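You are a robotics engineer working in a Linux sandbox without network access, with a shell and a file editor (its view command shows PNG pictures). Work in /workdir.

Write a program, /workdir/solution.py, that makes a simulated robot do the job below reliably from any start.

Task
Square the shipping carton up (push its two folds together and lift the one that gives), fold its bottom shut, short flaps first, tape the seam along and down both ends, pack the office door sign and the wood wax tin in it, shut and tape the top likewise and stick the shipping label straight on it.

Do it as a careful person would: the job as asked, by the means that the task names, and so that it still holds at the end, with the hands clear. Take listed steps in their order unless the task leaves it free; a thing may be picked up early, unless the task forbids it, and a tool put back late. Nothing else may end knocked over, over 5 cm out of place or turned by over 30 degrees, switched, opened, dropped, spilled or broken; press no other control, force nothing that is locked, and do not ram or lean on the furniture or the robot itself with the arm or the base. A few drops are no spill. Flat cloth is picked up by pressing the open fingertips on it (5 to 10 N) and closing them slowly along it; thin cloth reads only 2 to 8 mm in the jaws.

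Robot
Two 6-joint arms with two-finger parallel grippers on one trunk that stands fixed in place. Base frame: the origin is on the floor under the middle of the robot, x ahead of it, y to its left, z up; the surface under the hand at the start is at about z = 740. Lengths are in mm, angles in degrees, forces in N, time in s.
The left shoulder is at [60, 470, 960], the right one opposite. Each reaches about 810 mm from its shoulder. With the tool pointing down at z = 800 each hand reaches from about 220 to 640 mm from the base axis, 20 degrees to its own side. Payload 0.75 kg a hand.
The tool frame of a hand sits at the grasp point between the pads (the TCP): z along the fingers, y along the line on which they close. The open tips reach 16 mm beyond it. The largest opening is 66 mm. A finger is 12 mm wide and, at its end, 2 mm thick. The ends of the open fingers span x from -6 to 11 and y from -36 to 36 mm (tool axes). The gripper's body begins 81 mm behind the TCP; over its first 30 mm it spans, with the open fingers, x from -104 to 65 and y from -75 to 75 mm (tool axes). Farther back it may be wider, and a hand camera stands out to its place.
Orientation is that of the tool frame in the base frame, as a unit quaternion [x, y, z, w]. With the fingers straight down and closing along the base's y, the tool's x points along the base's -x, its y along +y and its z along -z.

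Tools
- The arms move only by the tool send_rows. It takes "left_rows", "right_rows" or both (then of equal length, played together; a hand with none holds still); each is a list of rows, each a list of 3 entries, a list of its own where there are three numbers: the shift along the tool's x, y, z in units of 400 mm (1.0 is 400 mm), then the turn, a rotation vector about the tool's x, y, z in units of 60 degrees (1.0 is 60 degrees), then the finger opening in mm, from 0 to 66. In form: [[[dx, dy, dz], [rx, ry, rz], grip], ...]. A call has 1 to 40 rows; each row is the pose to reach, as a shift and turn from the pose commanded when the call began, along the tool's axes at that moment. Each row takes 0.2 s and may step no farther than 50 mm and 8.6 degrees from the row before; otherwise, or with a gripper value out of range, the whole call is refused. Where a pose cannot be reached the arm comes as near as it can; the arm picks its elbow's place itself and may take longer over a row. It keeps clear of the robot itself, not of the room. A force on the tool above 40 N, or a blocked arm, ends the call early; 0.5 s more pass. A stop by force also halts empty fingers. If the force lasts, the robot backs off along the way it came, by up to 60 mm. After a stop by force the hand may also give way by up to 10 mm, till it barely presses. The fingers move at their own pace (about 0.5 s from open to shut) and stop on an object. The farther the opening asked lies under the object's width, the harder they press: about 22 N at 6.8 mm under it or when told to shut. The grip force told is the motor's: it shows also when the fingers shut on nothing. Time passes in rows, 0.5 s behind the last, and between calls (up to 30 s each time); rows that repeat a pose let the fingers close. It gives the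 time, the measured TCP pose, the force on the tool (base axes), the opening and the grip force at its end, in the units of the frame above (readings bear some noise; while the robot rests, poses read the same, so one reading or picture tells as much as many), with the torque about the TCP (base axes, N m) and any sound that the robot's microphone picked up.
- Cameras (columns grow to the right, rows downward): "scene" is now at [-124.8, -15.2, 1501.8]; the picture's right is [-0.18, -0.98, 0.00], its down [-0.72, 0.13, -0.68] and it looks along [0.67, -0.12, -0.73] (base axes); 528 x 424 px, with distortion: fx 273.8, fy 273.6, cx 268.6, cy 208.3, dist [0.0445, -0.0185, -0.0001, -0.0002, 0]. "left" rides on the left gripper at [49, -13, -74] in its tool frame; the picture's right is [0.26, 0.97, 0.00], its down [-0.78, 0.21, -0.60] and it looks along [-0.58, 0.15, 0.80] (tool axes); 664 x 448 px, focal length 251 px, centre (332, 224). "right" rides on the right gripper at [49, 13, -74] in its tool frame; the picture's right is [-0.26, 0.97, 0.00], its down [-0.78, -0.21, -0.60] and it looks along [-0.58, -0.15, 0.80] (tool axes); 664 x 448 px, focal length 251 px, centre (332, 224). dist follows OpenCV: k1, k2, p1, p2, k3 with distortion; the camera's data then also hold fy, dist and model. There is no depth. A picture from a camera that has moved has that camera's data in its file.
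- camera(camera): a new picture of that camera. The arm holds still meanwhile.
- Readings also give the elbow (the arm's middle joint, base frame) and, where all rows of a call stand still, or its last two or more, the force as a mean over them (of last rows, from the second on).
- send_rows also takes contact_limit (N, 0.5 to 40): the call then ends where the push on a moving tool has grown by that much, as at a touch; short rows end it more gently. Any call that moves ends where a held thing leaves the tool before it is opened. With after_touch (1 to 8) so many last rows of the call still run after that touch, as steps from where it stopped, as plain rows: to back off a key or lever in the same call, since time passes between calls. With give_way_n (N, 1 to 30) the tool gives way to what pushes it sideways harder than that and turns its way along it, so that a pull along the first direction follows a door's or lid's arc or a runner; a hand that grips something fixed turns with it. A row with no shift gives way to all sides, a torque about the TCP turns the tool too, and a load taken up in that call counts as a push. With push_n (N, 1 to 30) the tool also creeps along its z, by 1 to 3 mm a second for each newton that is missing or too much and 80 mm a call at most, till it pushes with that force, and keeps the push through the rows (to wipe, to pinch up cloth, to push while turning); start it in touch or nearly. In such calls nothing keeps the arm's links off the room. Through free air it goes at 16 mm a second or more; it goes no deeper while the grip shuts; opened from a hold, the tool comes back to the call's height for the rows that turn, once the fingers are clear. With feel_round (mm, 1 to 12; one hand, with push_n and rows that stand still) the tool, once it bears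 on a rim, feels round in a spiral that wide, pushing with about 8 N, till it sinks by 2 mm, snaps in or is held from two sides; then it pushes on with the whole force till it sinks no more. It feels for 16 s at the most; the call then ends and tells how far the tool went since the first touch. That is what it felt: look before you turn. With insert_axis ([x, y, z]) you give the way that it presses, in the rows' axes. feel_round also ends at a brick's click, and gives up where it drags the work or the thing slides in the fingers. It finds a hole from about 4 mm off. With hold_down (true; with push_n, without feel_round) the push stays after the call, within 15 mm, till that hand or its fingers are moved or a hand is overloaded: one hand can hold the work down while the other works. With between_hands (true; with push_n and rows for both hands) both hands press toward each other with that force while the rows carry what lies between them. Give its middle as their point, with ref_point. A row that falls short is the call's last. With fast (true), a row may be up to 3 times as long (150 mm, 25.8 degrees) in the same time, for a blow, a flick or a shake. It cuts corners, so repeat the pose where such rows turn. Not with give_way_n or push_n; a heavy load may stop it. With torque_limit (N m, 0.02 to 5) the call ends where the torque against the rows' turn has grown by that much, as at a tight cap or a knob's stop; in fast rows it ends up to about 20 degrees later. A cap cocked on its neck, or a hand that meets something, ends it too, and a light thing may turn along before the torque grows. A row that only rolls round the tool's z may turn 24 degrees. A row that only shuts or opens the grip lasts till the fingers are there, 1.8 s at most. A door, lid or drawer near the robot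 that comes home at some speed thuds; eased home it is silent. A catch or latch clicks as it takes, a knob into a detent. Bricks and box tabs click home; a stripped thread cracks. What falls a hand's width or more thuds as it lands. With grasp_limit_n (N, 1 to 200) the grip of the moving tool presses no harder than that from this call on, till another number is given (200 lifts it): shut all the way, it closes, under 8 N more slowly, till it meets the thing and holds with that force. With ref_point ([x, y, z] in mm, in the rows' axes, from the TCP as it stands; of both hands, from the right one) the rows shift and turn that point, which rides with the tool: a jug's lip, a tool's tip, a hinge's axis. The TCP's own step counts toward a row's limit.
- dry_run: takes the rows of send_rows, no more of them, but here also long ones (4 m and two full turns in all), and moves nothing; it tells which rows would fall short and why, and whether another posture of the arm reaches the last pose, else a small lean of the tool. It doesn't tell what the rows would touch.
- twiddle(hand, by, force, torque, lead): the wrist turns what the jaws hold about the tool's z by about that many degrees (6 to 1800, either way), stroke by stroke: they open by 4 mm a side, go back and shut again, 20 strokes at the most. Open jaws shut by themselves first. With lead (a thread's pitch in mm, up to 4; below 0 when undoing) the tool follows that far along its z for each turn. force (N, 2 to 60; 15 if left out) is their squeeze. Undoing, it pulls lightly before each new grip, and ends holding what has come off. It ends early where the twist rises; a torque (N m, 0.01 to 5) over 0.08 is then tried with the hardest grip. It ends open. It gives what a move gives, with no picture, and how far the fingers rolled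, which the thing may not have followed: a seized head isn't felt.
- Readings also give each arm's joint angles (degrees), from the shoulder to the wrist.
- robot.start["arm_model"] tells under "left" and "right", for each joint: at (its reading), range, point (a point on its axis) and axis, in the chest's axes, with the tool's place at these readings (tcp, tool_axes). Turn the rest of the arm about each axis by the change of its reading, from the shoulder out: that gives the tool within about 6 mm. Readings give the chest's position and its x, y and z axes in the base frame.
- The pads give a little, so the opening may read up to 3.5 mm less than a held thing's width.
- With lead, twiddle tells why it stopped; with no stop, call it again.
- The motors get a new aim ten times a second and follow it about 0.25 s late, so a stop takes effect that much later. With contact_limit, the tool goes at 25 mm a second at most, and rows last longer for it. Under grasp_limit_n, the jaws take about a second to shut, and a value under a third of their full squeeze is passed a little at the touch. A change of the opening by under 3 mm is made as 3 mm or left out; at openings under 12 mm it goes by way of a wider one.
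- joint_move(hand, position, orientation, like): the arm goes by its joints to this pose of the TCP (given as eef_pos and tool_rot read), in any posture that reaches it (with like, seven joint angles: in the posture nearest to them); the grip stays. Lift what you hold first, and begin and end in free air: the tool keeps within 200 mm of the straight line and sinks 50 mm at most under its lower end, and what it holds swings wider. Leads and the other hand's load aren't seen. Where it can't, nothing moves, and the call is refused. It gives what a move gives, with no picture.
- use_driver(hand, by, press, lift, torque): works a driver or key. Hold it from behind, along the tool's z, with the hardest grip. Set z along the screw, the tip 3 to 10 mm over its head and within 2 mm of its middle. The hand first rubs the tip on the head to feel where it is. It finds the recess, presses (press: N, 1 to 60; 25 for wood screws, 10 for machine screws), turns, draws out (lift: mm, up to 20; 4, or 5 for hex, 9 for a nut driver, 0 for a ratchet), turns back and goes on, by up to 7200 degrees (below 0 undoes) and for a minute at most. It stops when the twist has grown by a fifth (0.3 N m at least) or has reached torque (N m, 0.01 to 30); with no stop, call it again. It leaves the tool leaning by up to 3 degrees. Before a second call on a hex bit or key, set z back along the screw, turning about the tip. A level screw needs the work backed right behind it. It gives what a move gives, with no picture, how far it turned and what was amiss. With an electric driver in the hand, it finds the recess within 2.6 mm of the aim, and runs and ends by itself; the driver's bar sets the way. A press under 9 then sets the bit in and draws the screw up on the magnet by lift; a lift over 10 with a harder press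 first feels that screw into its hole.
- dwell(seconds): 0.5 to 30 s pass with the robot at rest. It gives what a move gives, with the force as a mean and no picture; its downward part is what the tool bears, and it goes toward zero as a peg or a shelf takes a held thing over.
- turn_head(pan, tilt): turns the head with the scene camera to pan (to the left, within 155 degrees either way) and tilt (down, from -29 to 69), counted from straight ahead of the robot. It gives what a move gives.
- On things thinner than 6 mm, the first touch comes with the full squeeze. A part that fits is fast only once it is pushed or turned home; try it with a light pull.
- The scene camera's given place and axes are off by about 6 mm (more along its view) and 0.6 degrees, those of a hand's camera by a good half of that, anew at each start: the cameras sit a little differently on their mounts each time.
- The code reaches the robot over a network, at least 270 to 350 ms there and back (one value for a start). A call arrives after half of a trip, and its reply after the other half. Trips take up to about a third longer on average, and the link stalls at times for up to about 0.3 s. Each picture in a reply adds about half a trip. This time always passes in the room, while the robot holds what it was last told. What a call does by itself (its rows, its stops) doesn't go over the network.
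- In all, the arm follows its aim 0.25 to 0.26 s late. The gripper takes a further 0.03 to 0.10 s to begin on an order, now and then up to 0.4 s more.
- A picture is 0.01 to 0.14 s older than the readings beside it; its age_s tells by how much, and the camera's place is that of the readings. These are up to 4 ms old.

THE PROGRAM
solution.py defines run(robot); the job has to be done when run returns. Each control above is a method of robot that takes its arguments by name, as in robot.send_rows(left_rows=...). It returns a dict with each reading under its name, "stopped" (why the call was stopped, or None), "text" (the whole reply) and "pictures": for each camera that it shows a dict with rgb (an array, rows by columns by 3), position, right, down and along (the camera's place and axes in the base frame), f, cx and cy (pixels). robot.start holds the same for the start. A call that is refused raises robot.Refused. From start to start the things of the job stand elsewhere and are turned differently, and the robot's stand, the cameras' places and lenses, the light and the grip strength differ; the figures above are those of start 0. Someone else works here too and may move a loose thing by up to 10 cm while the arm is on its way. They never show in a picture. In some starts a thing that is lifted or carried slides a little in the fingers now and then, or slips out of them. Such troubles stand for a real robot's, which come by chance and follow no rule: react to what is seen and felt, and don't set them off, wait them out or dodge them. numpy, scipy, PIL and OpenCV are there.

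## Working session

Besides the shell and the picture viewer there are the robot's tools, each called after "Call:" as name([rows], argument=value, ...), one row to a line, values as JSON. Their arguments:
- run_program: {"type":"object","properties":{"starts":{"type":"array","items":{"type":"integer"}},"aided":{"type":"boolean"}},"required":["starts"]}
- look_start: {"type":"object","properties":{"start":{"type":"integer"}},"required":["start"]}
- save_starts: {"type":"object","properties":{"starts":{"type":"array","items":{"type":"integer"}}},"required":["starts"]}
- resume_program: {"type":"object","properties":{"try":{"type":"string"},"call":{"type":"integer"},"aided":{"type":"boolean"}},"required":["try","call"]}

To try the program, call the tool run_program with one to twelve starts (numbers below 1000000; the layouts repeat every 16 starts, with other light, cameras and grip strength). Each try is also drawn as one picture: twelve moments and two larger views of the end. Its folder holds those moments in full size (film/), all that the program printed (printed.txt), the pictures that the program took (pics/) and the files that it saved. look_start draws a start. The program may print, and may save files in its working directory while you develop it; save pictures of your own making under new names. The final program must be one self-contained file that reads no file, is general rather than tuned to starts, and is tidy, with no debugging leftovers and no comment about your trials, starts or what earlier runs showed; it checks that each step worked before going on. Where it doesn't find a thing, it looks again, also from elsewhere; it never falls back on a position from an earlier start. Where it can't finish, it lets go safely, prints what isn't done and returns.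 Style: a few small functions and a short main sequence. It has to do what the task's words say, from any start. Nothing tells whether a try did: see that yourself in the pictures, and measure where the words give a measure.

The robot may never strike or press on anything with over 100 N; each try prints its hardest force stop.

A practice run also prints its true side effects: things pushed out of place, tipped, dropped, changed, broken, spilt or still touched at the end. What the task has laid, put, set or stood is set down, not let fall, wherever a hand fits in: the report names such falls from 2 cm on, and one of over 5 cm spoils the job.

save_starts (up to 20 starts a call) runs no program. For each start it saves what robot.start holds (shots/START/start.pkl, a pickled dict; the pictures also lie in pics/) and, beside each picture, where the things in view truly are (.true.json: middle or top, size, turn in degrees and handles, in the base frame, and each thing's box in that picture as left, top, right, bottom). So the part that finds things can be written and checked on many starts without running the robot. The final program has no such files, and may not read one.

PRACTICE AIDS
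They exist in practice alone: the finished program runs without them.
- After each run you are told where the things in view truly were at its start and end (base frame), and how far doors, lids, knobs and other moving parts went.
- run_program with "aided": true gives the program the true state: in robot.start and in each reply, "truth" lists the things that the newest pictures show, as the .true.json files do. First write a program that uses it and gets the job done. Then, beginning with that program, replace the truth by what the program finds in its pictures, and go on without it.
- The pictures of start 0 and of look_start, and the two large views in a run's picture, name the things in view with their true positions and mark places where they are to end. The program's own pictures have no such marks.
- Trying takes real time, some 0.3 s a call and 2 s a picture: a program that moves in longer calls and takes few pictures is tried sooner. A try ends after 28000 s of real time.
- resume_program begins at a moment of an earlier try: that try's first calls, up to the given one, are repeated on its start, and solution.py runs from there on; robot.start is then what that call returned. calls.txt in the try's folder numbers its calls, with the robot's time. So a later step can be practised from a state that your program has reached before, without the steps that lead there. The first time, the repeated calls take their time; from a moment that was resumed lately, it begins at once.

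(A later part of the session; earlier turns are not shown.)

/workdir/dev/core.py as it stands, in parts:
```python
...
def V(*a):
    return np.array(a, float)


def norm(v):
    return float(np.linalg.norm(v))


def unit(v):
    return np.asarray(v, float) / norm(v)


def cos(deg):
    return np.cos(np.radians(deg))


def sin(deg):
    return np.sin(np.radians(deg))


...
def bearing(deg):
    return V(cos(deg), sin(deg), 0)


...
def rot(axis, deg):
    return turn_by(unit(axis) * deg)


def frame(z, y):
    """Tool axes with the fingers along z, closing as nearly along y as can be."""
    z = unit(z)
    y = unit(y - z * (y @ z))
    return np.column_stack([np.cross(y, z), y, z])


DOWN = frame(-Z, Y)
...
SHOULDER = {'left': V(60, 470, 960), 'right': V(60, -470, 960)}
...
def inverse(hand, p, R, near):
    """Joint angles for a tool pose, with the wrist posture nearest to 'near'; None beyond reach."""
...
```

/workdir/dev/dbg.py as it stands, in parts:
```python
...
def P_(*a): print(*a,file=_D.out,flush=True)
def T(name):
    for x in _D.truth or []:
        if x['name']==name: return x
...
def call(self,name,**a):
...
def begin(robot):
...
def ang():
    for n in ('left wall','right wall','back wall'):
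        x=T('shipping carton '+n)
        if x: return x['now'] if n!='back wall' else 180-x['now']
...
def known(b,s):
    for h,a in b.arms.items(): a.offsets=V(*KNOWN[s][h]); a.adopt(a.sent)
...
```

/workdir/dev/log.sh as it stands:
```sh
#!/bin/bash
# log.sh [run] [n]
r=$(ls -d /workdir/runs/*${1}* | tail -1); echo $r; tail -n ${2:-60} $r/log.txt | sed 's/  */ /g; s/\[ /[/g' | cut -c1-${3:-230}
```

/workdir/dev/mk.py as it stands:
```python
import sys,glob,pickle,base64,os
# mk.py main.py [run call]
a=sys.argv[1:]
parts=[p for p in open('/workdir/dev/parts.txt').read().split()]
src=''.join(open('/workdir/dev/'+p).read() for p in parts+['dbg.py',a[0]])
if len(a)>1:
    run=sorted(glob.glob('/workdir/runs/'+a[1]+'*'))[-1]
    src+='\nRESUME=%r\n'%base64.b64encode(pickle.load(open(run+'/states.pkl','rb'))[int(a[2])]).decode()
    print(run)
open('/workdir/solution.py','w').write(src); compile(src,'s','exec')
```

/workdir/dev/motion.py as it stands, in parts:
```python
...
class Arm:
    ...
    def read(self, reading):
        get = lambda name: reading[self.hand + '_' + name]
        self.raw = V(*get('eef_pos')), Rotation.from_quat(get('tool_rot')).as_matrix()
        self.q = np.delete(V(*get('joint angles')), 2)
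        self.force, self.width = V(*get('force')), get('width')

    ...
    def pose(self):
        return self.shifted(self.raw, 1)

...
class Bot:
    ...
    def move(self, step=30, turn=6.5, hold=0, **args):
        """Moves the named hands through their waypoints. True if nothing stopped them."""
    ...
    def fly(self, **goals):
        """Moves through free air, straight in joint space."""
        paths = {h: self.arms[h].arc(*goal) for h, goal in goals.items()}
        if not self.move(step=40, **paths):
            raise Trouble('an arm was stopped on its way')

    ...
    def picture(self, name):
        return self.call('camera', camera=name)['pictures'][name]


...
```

```bash
cd /workdir; dev/log.sh "" 50 260; python3 dev/show.py - - 4 0.5
```

```text
/workdir/runs/018_start11
[398. -152.7 751.8] 69.4
#17 39s R[405 -170 901] e[5 -6 3][1 -1 0] F[-2 -4 1] w13.9 Bw=96 C[404, -23, 743] y-80 t1 lw=84
 ! heard: thud
#18 46s L[329 248 952] e[0 0 -3][0 1 0] F[0 0 -3] w0.0 Bw=142 C[375, 69, 776] y-77 t5 lw=38
#19 pic scene Bw=142 C[375, 69, 776] y-77 t5 lw=38
#20 49s R[398 -134 901] e[3 -2 3][1 -1 0] F[-4 -3 -1] w14.2 Bw=141 C[330, 91, 776] y-67 t5 lw=39
#21 51s R[393 -98 893] e[4 -3 3][1 -1 0] F[-3 -3 0] w13.9 Bw=137 C[328, 127, 770] y-68 t3 lbf=2 lw=43
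#22 53s R[389 -63 876] e[5 -2 4][1 -1 0] F[-2 -3 1] w14.2 Bw=138 C[327, 170, 766] y-69 t0 lbf=2 lw=42
#23 55s R[384 -36 851] e[5 -3 5][1 -1 0] F[-2 -4 0] w14.2 Bw=148 C[325, 216, 766] y-71 t1 lbf=2 lw=32
#24 57s R[384 -22 830] e[7 -3 5][1 -1 0] F[-2 -3 1] w14.2 Bw=157 C[324, 240, 767] y-71 t1 lbf=2 lw=23
#25 59s R[384 -13 807] e[9 -4 5][1 -1 -1] F[-2 -4 2] w14.2 Bw=167 C[322, 257, 767] y-71 t1 lbf=2 lw=13
#26 pic scene Bw=167 C[322, 257, 767] y-71 t1 lbf=2 lw=13
#27 66s R[402 -185 942] e[-2 2 -7][1 0 1] F[0 0 -2] w14.2 Bw=161 C[329, 129, 763] y-68 t8 lw=19
#28 pic scene Bw=161 C[329, 129, 763] y-68 t8 lw=19
#30 pic scene Bw=161 C[329, 129, 763] y-68 t8 lw=19
/workdir/runs/018_start11 4
```

View /tmp/m.png

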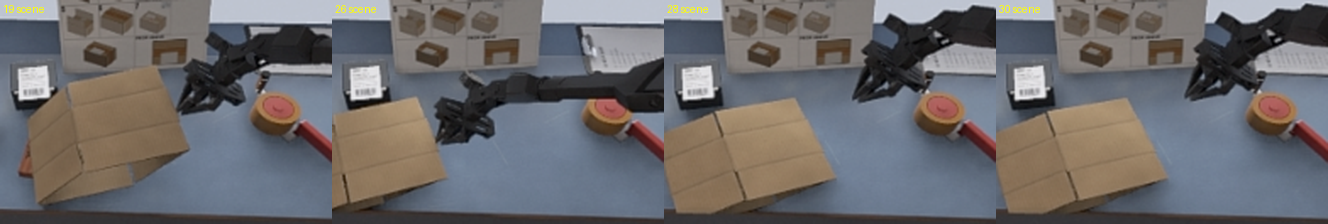

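```bash
cd /workdir; cat > dev/e7.py <<'E'
def run(robot):
    b=begin(robot); R_,L_=b.right,b.left
    c=T('shipping carton'); u=bearing(c['yaw']); v=np.cross(Z,u); o=V(*c['centre'][:2],740)
    H=o+u*110+Z*(4+3.5)+v*((R_.pose[0]-o)@v)
    def arc(a,lead=0,rad=153,tilt=42,w=40):
        R=rot(v,tilt)@frame(-Z,-u)
        return H+u*(rad*cos(a)-lead)+Z*(rad*sin(a))+R[:,2]*4,R,w
    P_(arc(69)[0])
    b.move(right=arc(69,6),step=4,turn=2,hold=2); b.picture('right')
    H=H+u*90
    b.move(left=(L_.aim[0]+u*95+Z*1,),right=arc(72,6),step=8)
    b.move(right=[arc(80,8),arc(88,8)],step=6); b.picture('right')
    b.move(right=(None,),hold=5,push_n=12,insert_axis=list(R_.aim[1].T@-Z))
    b.move(left=[(L_.aim[0]-u*20+Z*6,),(L_.aim[0]-u*70+Z*60,),(L_.aim[0]-u*200+Z*200,)],step=10); b.picture('scene')
    for a in (100,115,130,140,150):
        b.move(right=[arc(a-8,8),arc(a-4,8),arc(a,8)],step=6)
    b.picture('scene')
    b.move(right=[arc(a,4,155) for a in (140,130,120,110,100,90,80)]+[arc(70,0,200)],step=10); b.picture('scene')
    b.call('dwell',seconds=10); b.picture('scene')
E
python3 dev/mk.py e7.py 017 16
```

```text
/workdir/runs/017_start11
```

Call:
resume_program(try="017_start11", call=16, aided=true)

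```text
start 11: the program ran to its end; ended at 84 s after 18 calls; force stops 1, the hardest at 40 N; side effects: none; picture: runs/019_start11/film.png
truly, at the start (base frame, mm): shipping carton middle [456.0, -57.0, 742.0], turned -79.0 degrees; office door sign middle [393.0, 158.0, 752.0], turned 173.0 degrees; shipping carton inside top [412.0, -65.0, 818.0], turned -79.0 degrees; wood wax tin middle [447.0, 309.0, 753.0], turned -99.0 degrees; shipping label middle [560.0, 192.0, 815.0], turned -80.0 degrees; shipping carton left bottom flap middle [366.0, -39.0, 748.0], turned to 0.0 degrees (shut 90.0, open 0.0); label feeder middle [585.0, 196.0, 777.0], turned -80.0 degrees; shipping carton front bottom flap middle [368.0, -74.0, 742.0], turned to 0.0 degrees (shut 90.0, open 0.0); shipping carton back bottom flap middle [397.0, -221.0, 751.0], turned to 0.0 degrees (shut 90.0, open 0.0); shipping carton left wall middle [449.0, -22.0, 748.0], turned to 2.0 degrees (shut 90.0, open 0.0); shipping carton back wall middle [484.0, -204.0, 751.0], turned to 178.0 degrees (shut 90.0, open 0.0); shipping carton left top flap middle [532.0, -6.0, 748.0], turned to 0.0 degrees (shut 90.0, open 0.0); shipping carton front top flap middle [543.0, -40.0, 742.0], turned to 0.0 degrees (shut 90.0, open 0.0)
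truly, at the end (base frame, mm): shipping carton middle [400.0, 28.0, 742.0], turned -84.0 degrees; office door sign middle [394.0, 172.0, 752.0], turned 175.0 degrees; shipping carton inside top [356.0, 24.0, 818.0], turned -84.0 degrees; wood wax tin middle [447.0, 309.0, 753.0], turned -99.0 degrees; shipping label middle [560.0, 192.0, 815.0], turned -80.0 degrees; shipping carton right wall middle [418.0, -156.0, 752.0], turned to 8.0 degrees (shut 90.0, open 0.0); shipping carton right bottom flap middle [334.0, -164.0, 752.0], turned to 0.0 degrees (shut 90.0, open 0.0); shipping carton back wall middle [415.0, -120.0, 767.0], turned to 172.0 degrees (shut 90.0, open 0.0); shipping carton right top flap middle [503.0, -147.0, 752.0], turned to -0.0 degrees (shut 90.0, open 0.0); red tape gun middle [484.0, -458.0, 769.0], turned 31.0 degrees; shipping carton back bottom flap middle [326.0, -128.0, 767.0], turned to 0.0 degrees (shut 90.0, open 0.0); shipping carton back top flap middle [503.0, -111.0, 767.0], turned to 0.0 degrees (shut 90.0, open 0.0); shipping carton left wall middle [396.0, 64.0, 756.0], turned to 8.0 degrees (shut 90.0, open 0.0); shipping carton left bottom flap middle [312.0, 56.0, 756.0], turned to 0.0 degrees (shut 90.0, open 0.0); label feeder middle [585.0, 196.0, 777.0], turned -80.0 degrees; shipping carton left top flap middle [481.0, 72.0, 756.0], turned to 0.0 degrees (shut 90.0, open 0.0)
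truly, parts that move: shipping carton left bottom flap turns from 90 (shut) to 0 (open) degrees: 0 at the start, 0 to 0 on the way, 0 at the end; shipping carton front bottom flap turns from 90 (shut) to 0 (open) degrees: 0 at the start, 0 to 0.9 on the way, 0.6 at the end; shipping carton back bottom flap turns from 90 (shut) to 0 (open) degrees: 0 at the start, 0 to 0 on the way, 0 at the end; shipping carton left wall turns from 90 (shut) to 0 (open) degrees: 2 at the start, 2 to 82 on the way, 8 at the end; shipping carton back wall turns from 90 (shut) to 0 (open) degrees: 178 at the start, 98 to 178 on the way, 172 at the end; shipping carton left top flap turns from 90 (shut) to 0 (open) degrees: 0 at the start, 0 to 0 on the way, 0 at the end; shipping carton front top flap turns from 90 (shut) to 0 (open) degrees: 0 at the start, 0 to 1.1 on the way, 0.6 at the end; shipping carton right wall turns from 90 (shut) to 0 (open) degrees: 69.4 at the start, 7 to 82 on the way, 8 at the end
```

```bash
cd /workdir; dev/log.sh "" 50 260; python3 dev/show.py - - 3 0.6
```

```text
/workdir/runs/019_start11
[403.6 -187.9 887.4]
#17 39s R[406 -182 892] e[3 0 4][1 -1 0] F[-2 -2 2] w40.0 Bw=98 C[403, -24, 744] y-80 t1 lw=82 rw=82
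#18 pic right Bw=98 C[403, -24, 744] y-80 t1 lw=82 rw=82
#19 41s L[370 80 761] e[0 0 0][0 0 0] F[0 1 1] w0.0 R[413 -198 890] e[0 0 0][0 0 0] F[-1 -2 -2] w39.7 STOP row 4 (left hand): the force on the tool passed its limit at 40 Bw=103 C[407, -28, 743] y-80 t1 lw=77 rw=77
#20 45s R[406 -220 892] e[-3 0 -5][0 1 1] F[0 -2 -2] w39.7 Bw=114 C[400, -29, 746] y-82 t2 lw=66 rw=66
#21 pic right Bw=114 C[400, -29, 746] y-82 t2 lw=66 rw=66
#22 47s R[414 -215 884] e[5 5 -14][1 -1 0] F[-2 -6 14] w40.6 Bw=110 C[403, -28, 742] y-80 t0 lw=70 rw=70
#23 54s L[335 278 957] e[-4 0 -4][0 0 0] F[1 -1 -2] w0.0 Bw=151 C[396, 9, 742] y-80 t0 ftf=1 lw=29 rw=29
#24 pic scene Bw=151 C[396, 9, 742] y-80 t0 ftf=1 lw=29 rw=29
#25 57s R[401 -185 868] e[-2 3 -27][0 0 1] F[-3 -2 1] w40.0 Bw=151 C[396, 9, 742] y-80 t0 ftf=1 lw=29 rw=29
#26 59s R[395 -147 856] e[-3 4 -27][0 0 1] F[-3 -2 1] w40.0 Bw=151 C[396, 9, 742] y-80 t0 ftf=1 lw=29 rw=29
#27 62s R[390 -114 836] e[-2 3 -26][0 0 1] F[-3 -1 1] w40.0 Bw=156 C[396, 15, 742] y-81 t0 ftf=1 lw=24 rw=24
#28 64s R[389 -96 817] e[-1 3 -26][0 0 0] F[-3 -3 2] w40.0 Bw=164 C[399, 23, 742] y-83 t0 lw=16 rw=16
#29 65s R[387 -82 794] e[0 2 -27][0 0 0] F[-2 -3 3] w40.0 Bw=173 C[400, 28, 742] y-84 t0 lw=7 rw=7
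#30 pic scene Bw=173 C[400, 28, 742] y-84 t0 lw=7 rw=7
#31 72s R[415 -282 898] e[-5 8 -35][0 1 1] F[0 0 -2] w40.0 Bw=172 C[400, 28, 742] y-84 t0 lw=8 rw=8
#32 pic scene Bw=172 C[400, 28, 742] y-84 t0 lw=8 rw=8
#34 pic scene Bw=172 C[400, 28, 742] y-84 t0 lw=8 rw=8
/workdir/runs/019_start11 6
```

View /tmp/m.png

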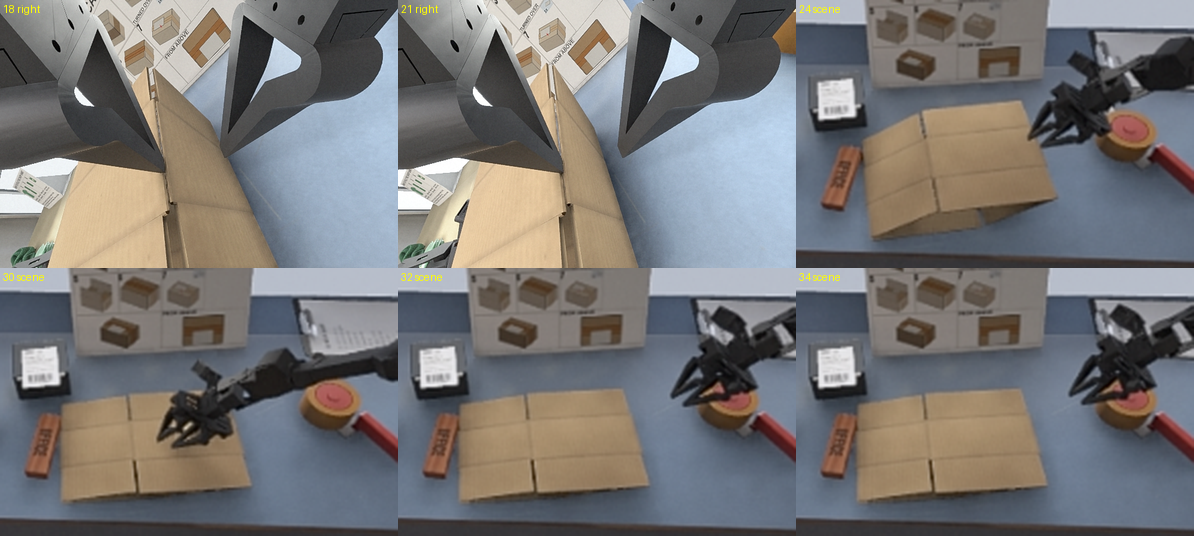

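```bash
cd /workdir; cat > dev/e7.py <<'E'
def run(robot):
    b=begin(robot); R_,L_=b.right,b.left
    c=T('shipping carton'); u=bearing(c['yaw']); v=np.cross(Z,u)
    a0=ang(); H=R_.pose[0]-u*150*cos(a0)-Z*150*sin(a0); P_(H,a0)
    arc=lambda a,lead=0,rad=150:(H+u*(rad*cos(a)-lead)+Z*(rad*sin(a)),)
    b.move(right=[arc(75,8,149),arc(82,8,148),arc(89,8,147)],step=6)
    b.move(right=(None,),hold=6,push_n=12,insert_axis=list(R_.aim[1].T@-Z)); b.picture('right')
    b.move(left=[(L_.aim[0]-u*20+Z*6,),(L_.aim[0]-u*70+Z*60,),(L_.aim[0]-u*200+Z*200,)],step=10); b.picture('scene')
    for a in (100,110,120,130,140,150):
        b.move(right=[arc(a-7,8,147),arc(a-4,8,147),arc(a,8,147)],step=6)
    b.picture('scene')
    b.move(right=[arc(a,4,160) for a in (140,130,120,110,100,90,80,70)]+[arc(70,0,220)],step=10); b.picture('scene')
    b.call('dwell',seconds=10); b.picture('scene')
E
python3 dev/mk.py e7.py 017 16
```

```text
/workdir/runs/017_start11
```

Call:
resume_program(try="017_start11", call=16, aided=true)

```text
start 11: the program ran to its end; ended at 82 s after 16 calls; force stops 0; side effects: none; picture: runs/020_start11/film.png
truly, at the start (base frame, mm): shipping carton middle [456.0, -57.0, 742.0], turned -79.0 degrees; office door sign middle [393.0, 158.0, 752.0], turned 173.0 degrees; shipping carton inside top [412.0, -65.0, 818.0], turned -79.0 degrees; wood wax tin middle [447.0, 309.0, 753.0], turned -99.0 degrees; shipping label middle [560.0, 192.0, 815.0], turned -80.0 degrees; shipping carton left bottom flap middle [366.0, -39.0, 748.0], turned to 0.0 degrees (shut 90.0, open 0.0); label feeder middle [585.0, 196.0, 777.0], turned -80.0 degrees; shipping carton front bottom flap middle [368.0, -74.0, 742.0], turned to 0.0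 degrees (shut 90.0, open 0.0); shipping carton back bottom flap middle [397.0, -221.0, 751.0], turned to 0.0 degrees (shut 90.0, open 0.0); shipping carton left wall middle [449.0, -22.0, 748.0], turned to 2.0 degrees (shut 90.0, open 0.0); shipping carton back wall middle [484.0, -204.0, 751.0], turned to 178.0 degrees (shut 90.0, open 0.0); shipping carton left top flap middle [532.0, -6.0, 748.0], turned to 0.0 degrees (shut 90.0, open 0.0); shipping carton front top flap middle [543.0, -40.0, 742.0], turned to 0.0 degrees (shut 90.0, open 0.0)
truly, at the end (base frame, mm): shipping carton middle [346.0, -66.0, 742.0], turned -57.0 degrees; office door sign middle [388.0, 179.0, 752.0], turned 179.0 degrees; wood wax tin middle [447.0, 309.0, 753.0], turned -99.0 degrees; shipping label middle [561.0, 192.0, 822.0], turned -80.0 degrees; shipping carton right wall middle [418.0, -177.0, 815.0], turned to 74.2 degrees (shut 90.0, open 0.0); shipping carton back wall middle [368.0, -100.0, 890.0], turned to 105.8 degrees (shut 90.0, open 0.0); shipping carton right bottom flap middle [347.0, -223.0, 815.0], turned to 0.0 degrees (shut 90.0, open 0.0); shipping carton back bottom flap middle [294.0, -149.0, 890.0], turned to 0.0 degrees (shut 90.0, open 0.0); shipping carton back top flap middle [443.0, -51.0, 890.0], turned to -0.2 degrees (shut 90.0, open 0.0); shipping carton left top flap middle [368.0, 56.0, 816.0], turned to 1.2 degrees (shut 90.0, open 0.0); shipping carton front bottom flap middle [272.0, -115.0, 742.0], turned to 1.0 degrees (shut 90.0, open 0.0); shipping carton left wall middle [296.0, 11.0, 816.0], turned to 74.2 degrees (shut 90.0, open 0.0); red tape gun middle [484.0, -458.0, 769.0], turned 31.0 degrees; shipping carton left bottom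 flap middle [225.0, -36.0, 816.0], turned to 0.0 degrees (shut 90.0, open 0.0); label feeder middle [585.0, 196.0, 777.0], turned -80.0 degrees; leaflet middle [789.0, -68.0, 873.0], turned -84.0 degrees
truly, parts that move: shipping carton left bottom flap turns from 90 (shut) to 0 (open) degrees: 0 at the start, 0 to 0 on the way, 0 at the end; shipping carton front bottom flap turns from 90 (shut) to 0 (open) degrees: 0 at the start, 0 to 1 on the way, 1 at the end; shipping carton back bottom flap turns from 90 (shut) to 0 (open) degrees: 0 at the start, 0 to 0 on the way, 0 at the end; shipping carton left wall turns from 90 (shut) to 0 (open) degrees: 2 at the start, 2 to 135 on the way, 74.2 at the end; shipping carton back wall turns from 90 (shut) to 0 (open) degrees: 178 at the start, 45 to 178 on the way, 105.8 at the end; shipping carton left top flap turns from 90 (shut) to 0 (open) degrees: 0 at the start, 0 to 1.4 on the way, 1.2 at the end; shipping carton front top flap turns from 90 (shut) to 0 (open) degrees: 0 at the start, 0 to 0 on the way, 0 at the end; shipping carton right wall turns from 90 (shut) to 0 (open) degrees: 69.4 at the start, 69.4 to 135 on the way, 74.2 at the end
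```

```bash
cd /workdir; dev/log.sh "" 50 260; python3 dev/show.py - - 3 0.6
```

```text
/workdir/runs/020_start11
[398. -152.7 751.8] 69.4
#17 40s R[402 -152 902] e[5 -5 3][1 -1 0] F[-2 -4 0] w13.9 Bw=89 C[404, -23, 744] y-80 t1 lw=91 rw=91
#18 42s R[405 -150 901] e[8 -2 2][2 -1 -1] F[-4 -8 12] w14.5 Bw=88 C[405, -24, 743] y-79 t1 lw=92 rw=92
#19 pic right Bw=88 C[406, -24, 743] y-79 t1 lw=92 rw=92
#20 50s L[325 277 954] e[0 0 -2][0 1 0] F[0 -1 -2] w0.0 Bw=87 C[406, -24, 742] y-79 t0 lw=93 rw=93
#21 pic scene Bw=87 C[406, -24, 742] y-79 t0 lw=93 rw=93
#22 52s R[399 -118 896] e[6 1 -1][2 -1 0] F[-1 -2 5] w14.8 Bw=76 C[406, -24, 742] y-79 t0 lw=104 rw=104
#23 54s R[395 -95 888] e[6 0 -2][2 -1 0] F[-2 -2 4] w14.5 Bw=66 C[406, -24, 742] y-79 t0 lw=114 rw=114
#24 57s R[390 -73 875] e[5 -1 -4][1 -1 0] F[-2 -2 3] w14.5 Bw=56 C[406, -24, 742] y-79 t0 lw=124 rw=124
#25 59s R[387 -53 860] e[5 -1 -4][1 -1 0] F[-4 -4 3] w14.2 Bw=47 C[406, -23, 742] y-79 t0 lw=133 rw=133
#26 61s R[393 -36 856] e[14 -2 10][2 -2 0] F[-4 -9 17] w14.2 Bw=45 C[412, -9, 742] y-80 t0 lw=135 rw=135
#27 63s R[399 -17 856] e[22 2 31][4 -3 -1] F[-6 -13 28] w14.5 Bw=45 C[419, 10, 742] y-80 t0 ltf=1 lw=135 rw=135
#28 pic scene Bw=45 C[419, 11, 742] y-80 t0 ltf=1 lw=135 rw=135
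#29 70s R[408 -225 940] e[-2 2 -19][1 0 1] F[-1 0 -3] w14.2 Bw=106 C[346, -66, 742] y-57 t0 ltf=1 lw=74 rw=74
#30 pic scene Bw=106 C[346, -66, 742] y-57 t0 ltf=1 lw=74 rw=74
#32 pic scene Bw=106 C[346, -66, 742] y-57 t0 ltf=1 lw=74 rw=74
/workdir/runs/020_start11 5
```

View /tmp/m.png

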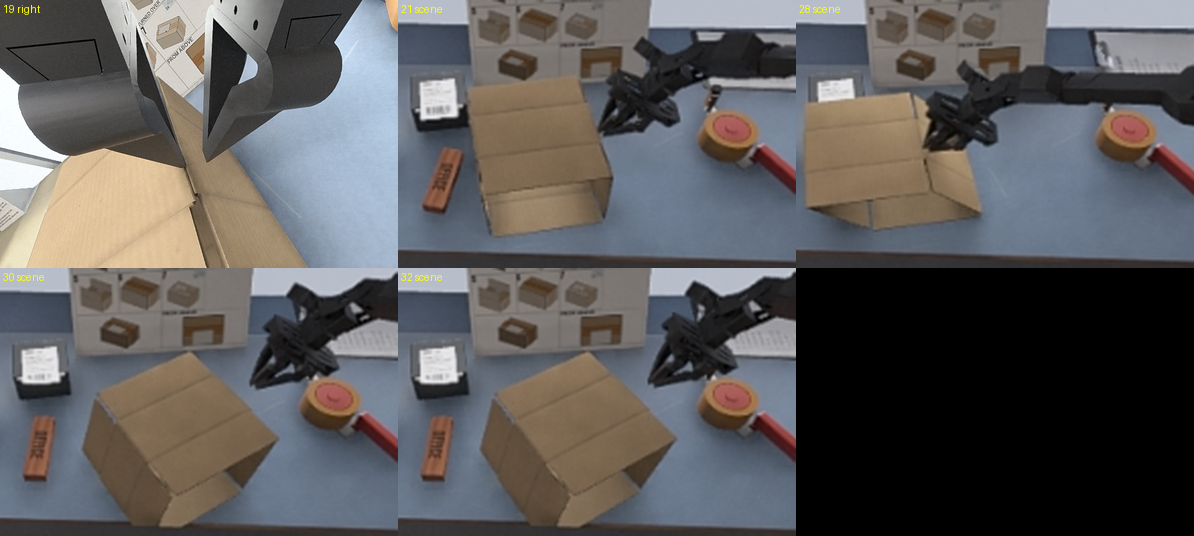

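```bash
cd /workdir; cat > /tmp/a.py <<'E'
exec(open('dev/core.py').read())
np.set_printoptions(precision=0,suppress=True,linewidth=150)
def rel(al,flip): return rot(Y,-al)@frame(-Z,flip*Y)
GP=V(-43.4,-17,-3); ROL=V(141.5,-50.5,0)
def gun(pr,t,phi,al,flip):
    x=-(t*cos(phi)+Z*sin(phi)); y=-t*sin(phi)+Z*cos(phi); G=np.column_stack([x,y,np.cross(x,y)])
    return pr+G@(GP-ROL),G@rel(al,flip)
for flip,al in ((1,38),(-1,34)):
  for br in (V(0,0,0,0,-40,0),V(0,0,0,170,40,-170),V(0,0,0,-170,40,170)):
    G=rot(Z,11); print('flip',flip,'pick',inverse('right',V(476,-457,769)+G@GP,G@rel(al,flip),br))
  for x0,y0,tb,top in((350,-60,140,920),(430,-60,140,845),(380,-80,165,920)):
    t=bearing(tb); c=V(x0,y0,top)
    for near in (V(0,0,0,90,60,0),V(0,0,0,-90,-60,0)):
      q=near; print(' ',x0,y0,tb)
      for s,dz,phi in((-126,-50,100),(-100,12,80),(0,12,45),(126,0,35),(126,-55,30),(126,-55,60)):
        p,R=gun(c+t*s+Z*dz,t,phi,al,flip); q1=inverse('right',p,R,q); w=p-200*R[:,2]
        print('    ',s,phi,q1,w,round(norm(w-SHOULDER['right']))); q=q if q1 is None else q1
E
python3 /tmp/a.py
```

```text
flip 1 pick [ -8.  23. 140. -31. -23.  13.]
flip 1 pick [  -8.   23.  140.  149.   23. -167.]
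flip 1 pick [ -8.  23. 140. -31. -23.  13.]
  350 -60 140
     -126 100 [ 24.   7.  99.  48.  37. 129.] [ 413. -315. 1168.] 438
     -100 80 [ 44.  -2.  96.  -2.  33. 170.] [ 312. -230. 1241.] 447
     0 45 [ 84.  13.  90. 113. -61.  39.] [ 102.  -54. 1173.] 470
     126 35 [ 99.  38.  59. 110. -80.  33.] [ -24.   52. 1124.] 554
     126 30 [100.  45.  61. 106. -80.  38.] [ -37.   63. 1048.] 549
     126 60 [ 90.  21.  83. 120. -59.  51.] [  58.  -17. 1149.] 491
  350 -60 140
     -126 100 [  24.    7.   99. -132.  -37.  -51.] [ 413. -315. 1168.] 438
     -100 80 [ 44.  -2.  96.  -2.  33. 170.] [ 312. -230. 1241.] 447
     0 45 [ 84.  13.  90. 113. -61.  39.] [ 102.  -54. 1173.] 470
     126 35 [ 99.  38.  59. 110. -80.  33.] [ -24.   52. 1124.] 554
     126 30 [100.  45.  61. 106. -80.  38.] [ -37.   63. 1048.] 549
     126 60 [ 90.  21.  83. 120. -59.  51.] [  58.  -17. 1149.] 491
  430 -60 140
     -126 100 [ 20.  25.  87.  56.  36. 117.] [ 493. -315. 1093.] 479
     -100 80 [ 36.  12.  93.  13.  23. 152.] [ 392. -230. 1166.] 459
     0 45 [ 74.  20.  94. 104. -47.  48.] [ 182.  -54. 1098.] 455
     126 35 [ 90.  40.  69. 105. -68.  42.] [  56.   52. 1049.] 530
     126 30 [ 92.  49.  68. 100. -70.  48.] [ 43.  63. 973.] 534
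     126 60 [ 80.  27.  89. 111. -45.  59.] [ 138.  -17. 1074.] 473
  430 -60 140
     -126 100 [  20.   25.   87. -124.  -36.  -63.] [ 493. -315. 1093.] 479
     -100 80 [  36.   12.   93. -167.  -23.  -28.] [ 392. -230. 1166.] 459
     0 45 [  74.   20.   94.  -76.   47. -132.] [ 182.  -54. 1098.] 455
     126 35 [  90.   40.   69.  -75.   68. -138.] [  56.   52. 1049.] 530
     126 30 [  92.   49.   68.  -80.   70. -132.] [ 43.  63. 973.] 534
     126 60 [  80.   27.   89.  -69.   45. -121.] [ 138.  -17. 1074.] 473
  380 -80 165
     -126 100 [ 21.  35.  56.  49.  67. 120.] [ 545. -284. 1168.] 559
     -100 80 [ 32.  12.  78.  37.  50. 118.] [ 417. -250. 1241.] 505
     0 45 [ 72.  -8. 115. 113. -26.  25.] [ 152. -179. 1173.] 373
     126 35 [101.   2. 114.  97. -54.  47.] [  -7. -136. 1124.] 378
     126 30 [104.  12. 119.  87. -58.  61.] [ -23. -132. 1048.] 359
     126 60 [ 83.  -5. 118. 117. -28.  41.] [  98. -164. 1149.] 361
  380 -80 165
     -126 100 [  21.   35.   56. -131.  -67.  -60.] [ 545. -284. 1168.] 559
     -100 80 [  32.   12.   78. -143.  -50.  -62.] [ 417. -250. 1241.] 505
     0 45 [  72.   -8.  115.  -67.   26. -155.] [ 152. -179. 1173.] 373
     126 35 [ 101.    2.  114.  -83.   54. -133.] [  -7. -136. 1124.] 378
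     126 30 [ 104.   12.  119.  -93.   58. -119.] [ -23. -132. 1048.] 359
     126 60 [  83.   -5.  118.  -63.   28. -139.] [  98. -164. 1149.] 361
flip -1 pick [  -7.   22.  138.  -38.  -17. -159.]
flip -1 pick [ -7.  22. 138. 142.  17.  21.]
flip -1 pick [ -7.  22. 138. 142.  17.  21.]
  350 -60 140
     -126 100 [ 23.   6. 102.  57.  33. -60.] [ 407. -320. 1156.] 426
     -100 80 [ 43.  -3. 100.   0.  27. -12.] [ 308. -237. 1230.] 434
     0 45 [ 84.  11.  94. -72.  56.  43.] [ 103.  -65. 1166.] 456
     126 35 [ 99.  35.  65. -73.  76.  36.] [ -23.   40. 1118.] 540
     126 30 [100.  42.  67. -77.  76.  42.] [ -35.   51. 1042.] 536
     126 60 [ 90.  19.  87. -66.  55.  56.] [  57.  -27. 1139.] 478
  350 -60 140
     -126 100 [  23.    6.  102. -123.  -33.  120.] [ 407. -320. 1156.] 426
     -100 80 [ 43.  -3. 100.   0.  27. -12.] [ 308. -237. 1230.] 434
     0 45 [ 84.  11.  94. -72.  56.  43.] [ 103.  -65. 1166.] 456
     126 35 [ 99.  35.  65. -73.  76.  36.] [ -23.   40. 1118.] 540
     126 30 [100.  42.  67. -77.  76.  42.] [ -35.   51. 1042.] 536
     126 60 [ 90.  19.  87. -66.  55.  56.] [  57.  -27. 1139.] 478
  430 -60 140
     -126 100 [ 19.  25.  90.  66.  34. -73.] [ 487. -320. 1081.] 468
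     -100 80 [ 35.  11.  96.  22.  18. -38.] [ 388. -237. 1155.] 447
     0 45 [ 73.  19.  97. -83.  44.  54.] [ 183.  -65. 1091.] 443
     126 35 [ 90.  38.  74. -79.  64.  47.] [  57.   40. 1043.] 517
     126 30 [ 92.  48.  73. -84.  67.  52.] [ 45.  51. 967.] 521
     126 60 [ 80.  26.  92. -76.  43.  66.] [ 137.  -27. 1064.] 462
  430 -60 140
     -126 100 [  19.   25.   90. -114.  -34.  107.] [ 487. -320. 1081.] 468
     -100 80 [  35.   11.   96. -158.  -18.  142.] [ 388. -237. 1155.] 447
     0 45 [ 73.  19.  97. -83.  44.  54.] [ 183.  -65. 1091.] 443
     126 35 [ 90.  38.  74. -79.  64.  47.] [  57.   40. 1043.] 517
     126 30 [ 92.  48.  73. -84.  67.  52.] [ 45.  51. 967.] 521
     126 60 [ 80.  26.  92. -76.  43.  66.] [ 137.  -27. 1064.] 462
  380 -80 165
     -126 100 [ 20.  33.  61.  55.  64. -65.] [ 541. -292. 1156.] 549
     -100 80 [ 31.  11.  82.  44.  47. -69.] [ 417. -258. 1230.] 495
     0 45 [  71.   -9.  118.  105.  -20. -147.] [ 158. -189. 1166.] 362
     126 35 [ 101.    1.  117.   92.  -50. -128.] [  -0. -147. 1118.] 365
     126 30 [ 103.   11.  122.   81.  -56. -114.] [ -16. -142. 1042.] 346
     126 60 [  82.   -6.  121.  106.  -23. -129.] [ 101. -174. 1139.] 348
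  380 -80 165
     -126 100 [  20.   33.   61. -125.  -64.  115.] [ 541. -292. 1156.] 549
     -100 80 [  31.   11.   82. -136.  -47.  111.] [ 417. -258. 1230.] 495
     0 45 [ 71.  -9. 118. -75.  20.  33.] [ 158. -189. 1166.] 362
     126 35 [101.   1. 117. -88.  50.  52.] [  -0. -147. 1118.] 365
     126 30 [103.  11. 122. -99.  56.  66.] [ -16. -142. 1042.] 346
     126 60 [ 82.  -6. 121. -74.  23.  51.] [ 101. -174. 1139.] 348
```

```bash
cd /workdir; cat > dev/e8.py <<'E'
CAMP={'left':V(49,-13,-74),'right':V(49,13,-74)}
def camaxes(h):
    s=1 if h=='left' else -1
    a=unit(V(-.58,.15*s,.8)); r=unit(V(.26*s,.97,0)); r=unit(r-a*(r@a)); return np.column_stack([r,np.cross(a,r),a])
def view(h,eye,target,up):
    a=unit(target-eye); r=unit(np.cross(a,up)); R=np.column_stack([r,np.cross(a,r),a])@camaxes(h).T
    return eye-R@CAMP[h],R
def run(robot):
    b=begin(robot); R_,L_=b.right,b.left; known(b,9)
    p=V(330,110,930)
    b.fly(left=(p,DOWN,0),right=(*view('right',V(330,-130,990),V(330,110,1030),-Z),66)); b.picture('right'); b.picture('scene')
    b.move(left=(None,None,66),hold=2); b.picture('right'); b.picture('scene')
    b.fly(left=(p,frame(-Z,X),66)); b.picture('right')
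    b.move(left=(None,None,0),hold=2); b.picture('right')
    b.fly(left=(p,frame(-Z,-X),0)); b.picture('right')
    b.fly(left=(V(250,400,1000),DOWN,66),right=(*view('right',V(330,-130,1000),V(150,0,833),-Z),66)); b.picture('right')
    b.fly(right=(V(250,-400,1000),DOWN,66))
    b.call('turn_head',pan=25,tilt=50); b.picture('scene')
E
python3 dev/mk.py e8.py
```

```text
(no output)
```

Call:
run_program(starts=[9], aided=true)

```text
start 9: the program ran to its end; ended at 51 s after 21 calls; force stops 0; side effects: none; picture: runs/021_start9/film.png
truly, at the start (base frame, mm): shipping carton middle [415.0, -100.0, 742.0], turned -73.0 degrees; office door sign middle [335.0, 72.0, 752.0], turned 10.0 degrees; shipping carton inside top [373.0, -113.0, 818.0], turned -73.0 degrees; wood wax tin middle [390.0, 204.0, 753.0], turned 66.0 degrees; shipping label middle [545.0, 128.0, 815.0], turned -69.0 degrees; shipping carton left bottom flap middle [324.0, -92.0, 748.0], turned to 0.0 degrees (shut 90.0, open 0.0); shipping carton front bottom flap middle [330.0, -126.0, 742.0], turned to 0.0 degrees (shut 90.0, open 0.0); shipping carton left wall middle [405.0, -67.0, 748.0], turned to 2.0 degrees (shut 90.0, open 0.0); shipping carton back bottom flap middle [374.0, -270.0, 751.0], turned to 0.0 degrees (shut 90.0, open 0.0); shipping carton back wall middle [459.0, -244.0, 751.0], turned to 178.0 degrees (shut 90.0, open 0.0); shipping carton left top flap middle [486.0, -42.0, 748.0], turned to 0.0 degrees (shut 90.0, open 0.0); shipping carton front top flap middle [500.0, -74.0, 742.0], turned to 0.0 degrees (shut 90.0, open 0.0); shipping carton back top flap middle [544.0, -218.0, 751.0], turned to 0.0 degrees (shut 90.0, open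 0.0); label feeder middle [569.0, 138.0, 777.0], turned -69.0 degrees; red tape gun middle [476.0, -457.0, 769.0], turned 11.0 degrees
truly, at the end (base frame, mm): shipping carton middle [415.0, -100.0, 742.0], turned -73.0 degrees; office door sign middle [335.0, 72.0, 752.0], turned 10.0 degrees; shipping carton inside top [373.0, -113.0, 818.0], turned -73.0 degrees; wood wax tin middle [390.0, 204.0, 753.0], turned 66.0 degrees; shipping label middle [545.0, 128.0, 815.0], turned -69.0 degrees; shipping carton back bottom flap middle [374.0, -270.0, 751.0], turned to 0.0 degrees (shut 90.0, open 0.0); red tape gun middle [476.0, -457.0, 769.0], turned 11.0 degrees; shipping carton back wall middle [459.0, -244.0, 751.0], turned to 178.0 degrees (shut 90.0, open 0.0); shipping carton front bottom flap middle [330.0, -126.0, 742.0], turned to 0.0 degrees (shut 90.0, open 0.0); shipping carton left bottom flap middle [324.0, -92.0, 748.0], turned to 0.0 degrees (shut 90.0, open 0.0); shipping carton back top flap middle [544.0, -218.0, 751.0], turned to 0.0 degrees (shut 90.0, open 0.0); shipping carton left wall middle [405.0, -67.0, 748.0], turned to 2.0 degrees (shut 90.0, open 0.0)
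truly, parts that move: shipping carton left bottom flap turns from 90 (shut) to 0 (open) degrees: 0 at the start, 0 to 0 on the way, 0 at the end; shipping carton front bottom flap turns from 90 (shut) to 0 (open) degrees: 0 at the start, 0 to 0 on the way, 0 at the end; shipping carton left wall turns from 90 (shut) to 0 (open) degrees: 2 at the start, 2 to 2 on the way, 2 at the end; shipping carton back bottom flap turns from 90 (shut) to 0 (open) degrees: 0 at the start, 0 to 0 on the way, 0 at the end; shipping carton back wall turns from 90 (shut) to 0 (open) degrees: 178 at the start, 178 to 178 on the way, 178 at the end; shipping carton left top flap turns from 90 (shut) to 0 (open) degrees: 0 at the start, 0 to 0 on the way, 0 at the end; shipping carton front top flap turns from 90 (shut) to 0 (open) degrees: 0 at the start, 0 to 0 on the way, 0 at the end; shipping carton back top flap turns from 90 (shut) to 0 (open) degrees: 0 at the start, 0 to 0 on the way, 0 at the end
```

```bash
cd /workdir; dev/log.sh "" 50 120; ZM=.9 python3 dev/show.py - - 3 0.8
```

```text
/workdir/runs/021_start9
#1 5s L[333 111 935] e[3 1 5][0 0 1] F[1 1 1] w0.0 R[437 -36 1031] e[-1 2 -7][0 1 0] F[2 3 -1] w66.1 Bw=178 C[415, -100,
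#2 7s L[333 111 935] e[3 1 5][0 0 1] F[0 -1 0] w0.0 R[329 -38 997] e[-1 3 -4][0 0 0] F[3 3 0] w66.1 Bw=178 C[415, -100, 
#3 pic right Bw=178 C[415, -100, 742] y-73 t0 lw=2
#4 pic scene Bw=178 C[415, -100, 742] y-73 t0 lw=2
#5 10s L[332 109 934] e[2 -1 4][0 0 0] F[0 -1 2] w66.1 Bw=178 C[415, -100, 742] y-73 t0 lw=2
#6 pic right Bw=178 C[415, -100, 742] y-73 t0 lw=2
#7 pic scene Bw=178 C[415, -100, 742] y-73 t0 lw=2
#8 16s L[332 110 932] e[2 0 2][0 0 0] F[0 0 -1] w66.1 Bw=178 C[415, -100, 742] y-73 t0 lw=2
#9 pic right Bw=178 C[415, -100, 742] y-73 t0 lw=2
#10 18s L[332 110 932] e[2 0 2][0 0 0] F[0 0 2] w0.0 Bw=178 C[415, -100, 742] y-73 t0 lw=2
#11 pic right Bw=178 C[415, -100, 742] y-73 t0 lw=2
#12 23s L[331 111 931] e[1 1 1][0 0 0] F[0 2 0] w0.0 Bw=178 C[415, -100, 742] y-73 t0 lw=2
#13 28s L[331 110 931] e[1 0 1][0 0 0] F[1 0 1] w0.0 Bw=178 C[415, -100, 742] y-73 t0 lw=2
#14 pic right Bw=178 C[415, -100, 742] y-73 t0 lw=2
#15 34s L[252 397 1000] e[2 -3 0][-1 0 0] F[2 -1 1] w65.7 R[275 -92 945] e[1 -3 2][0 0 0] F[-1 -3 0] w66.1 Bw=178 C[415,
#16 pic right Bw=178 C[415, -100, 742] y-73 t0 lw=2
#17 41s R[465 -133 1136] e[0 2 -4][0 0 0] F[2 2 0] w66.1 Bw=178 C[415, -100, 742] y-73 t0 lw=2
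#18 48s R[303 -404 1006] e[1 2 -1][1 0 0] F[2 1 2] w66.1 Bw=178 C[415, -100, 742] y-73 t0 lw=2
#19 49s R[251 -399 1000] e[1 1 0][1 -1 0] F[1 2 0] w66.1 Bw=178 C[415, -100, 742] y-73 t0 lw=2
#21 pic scene Bw=178 C[415, -100, 742] y-73 t0 lw=2
/workdir/runs/021_start9 9
```

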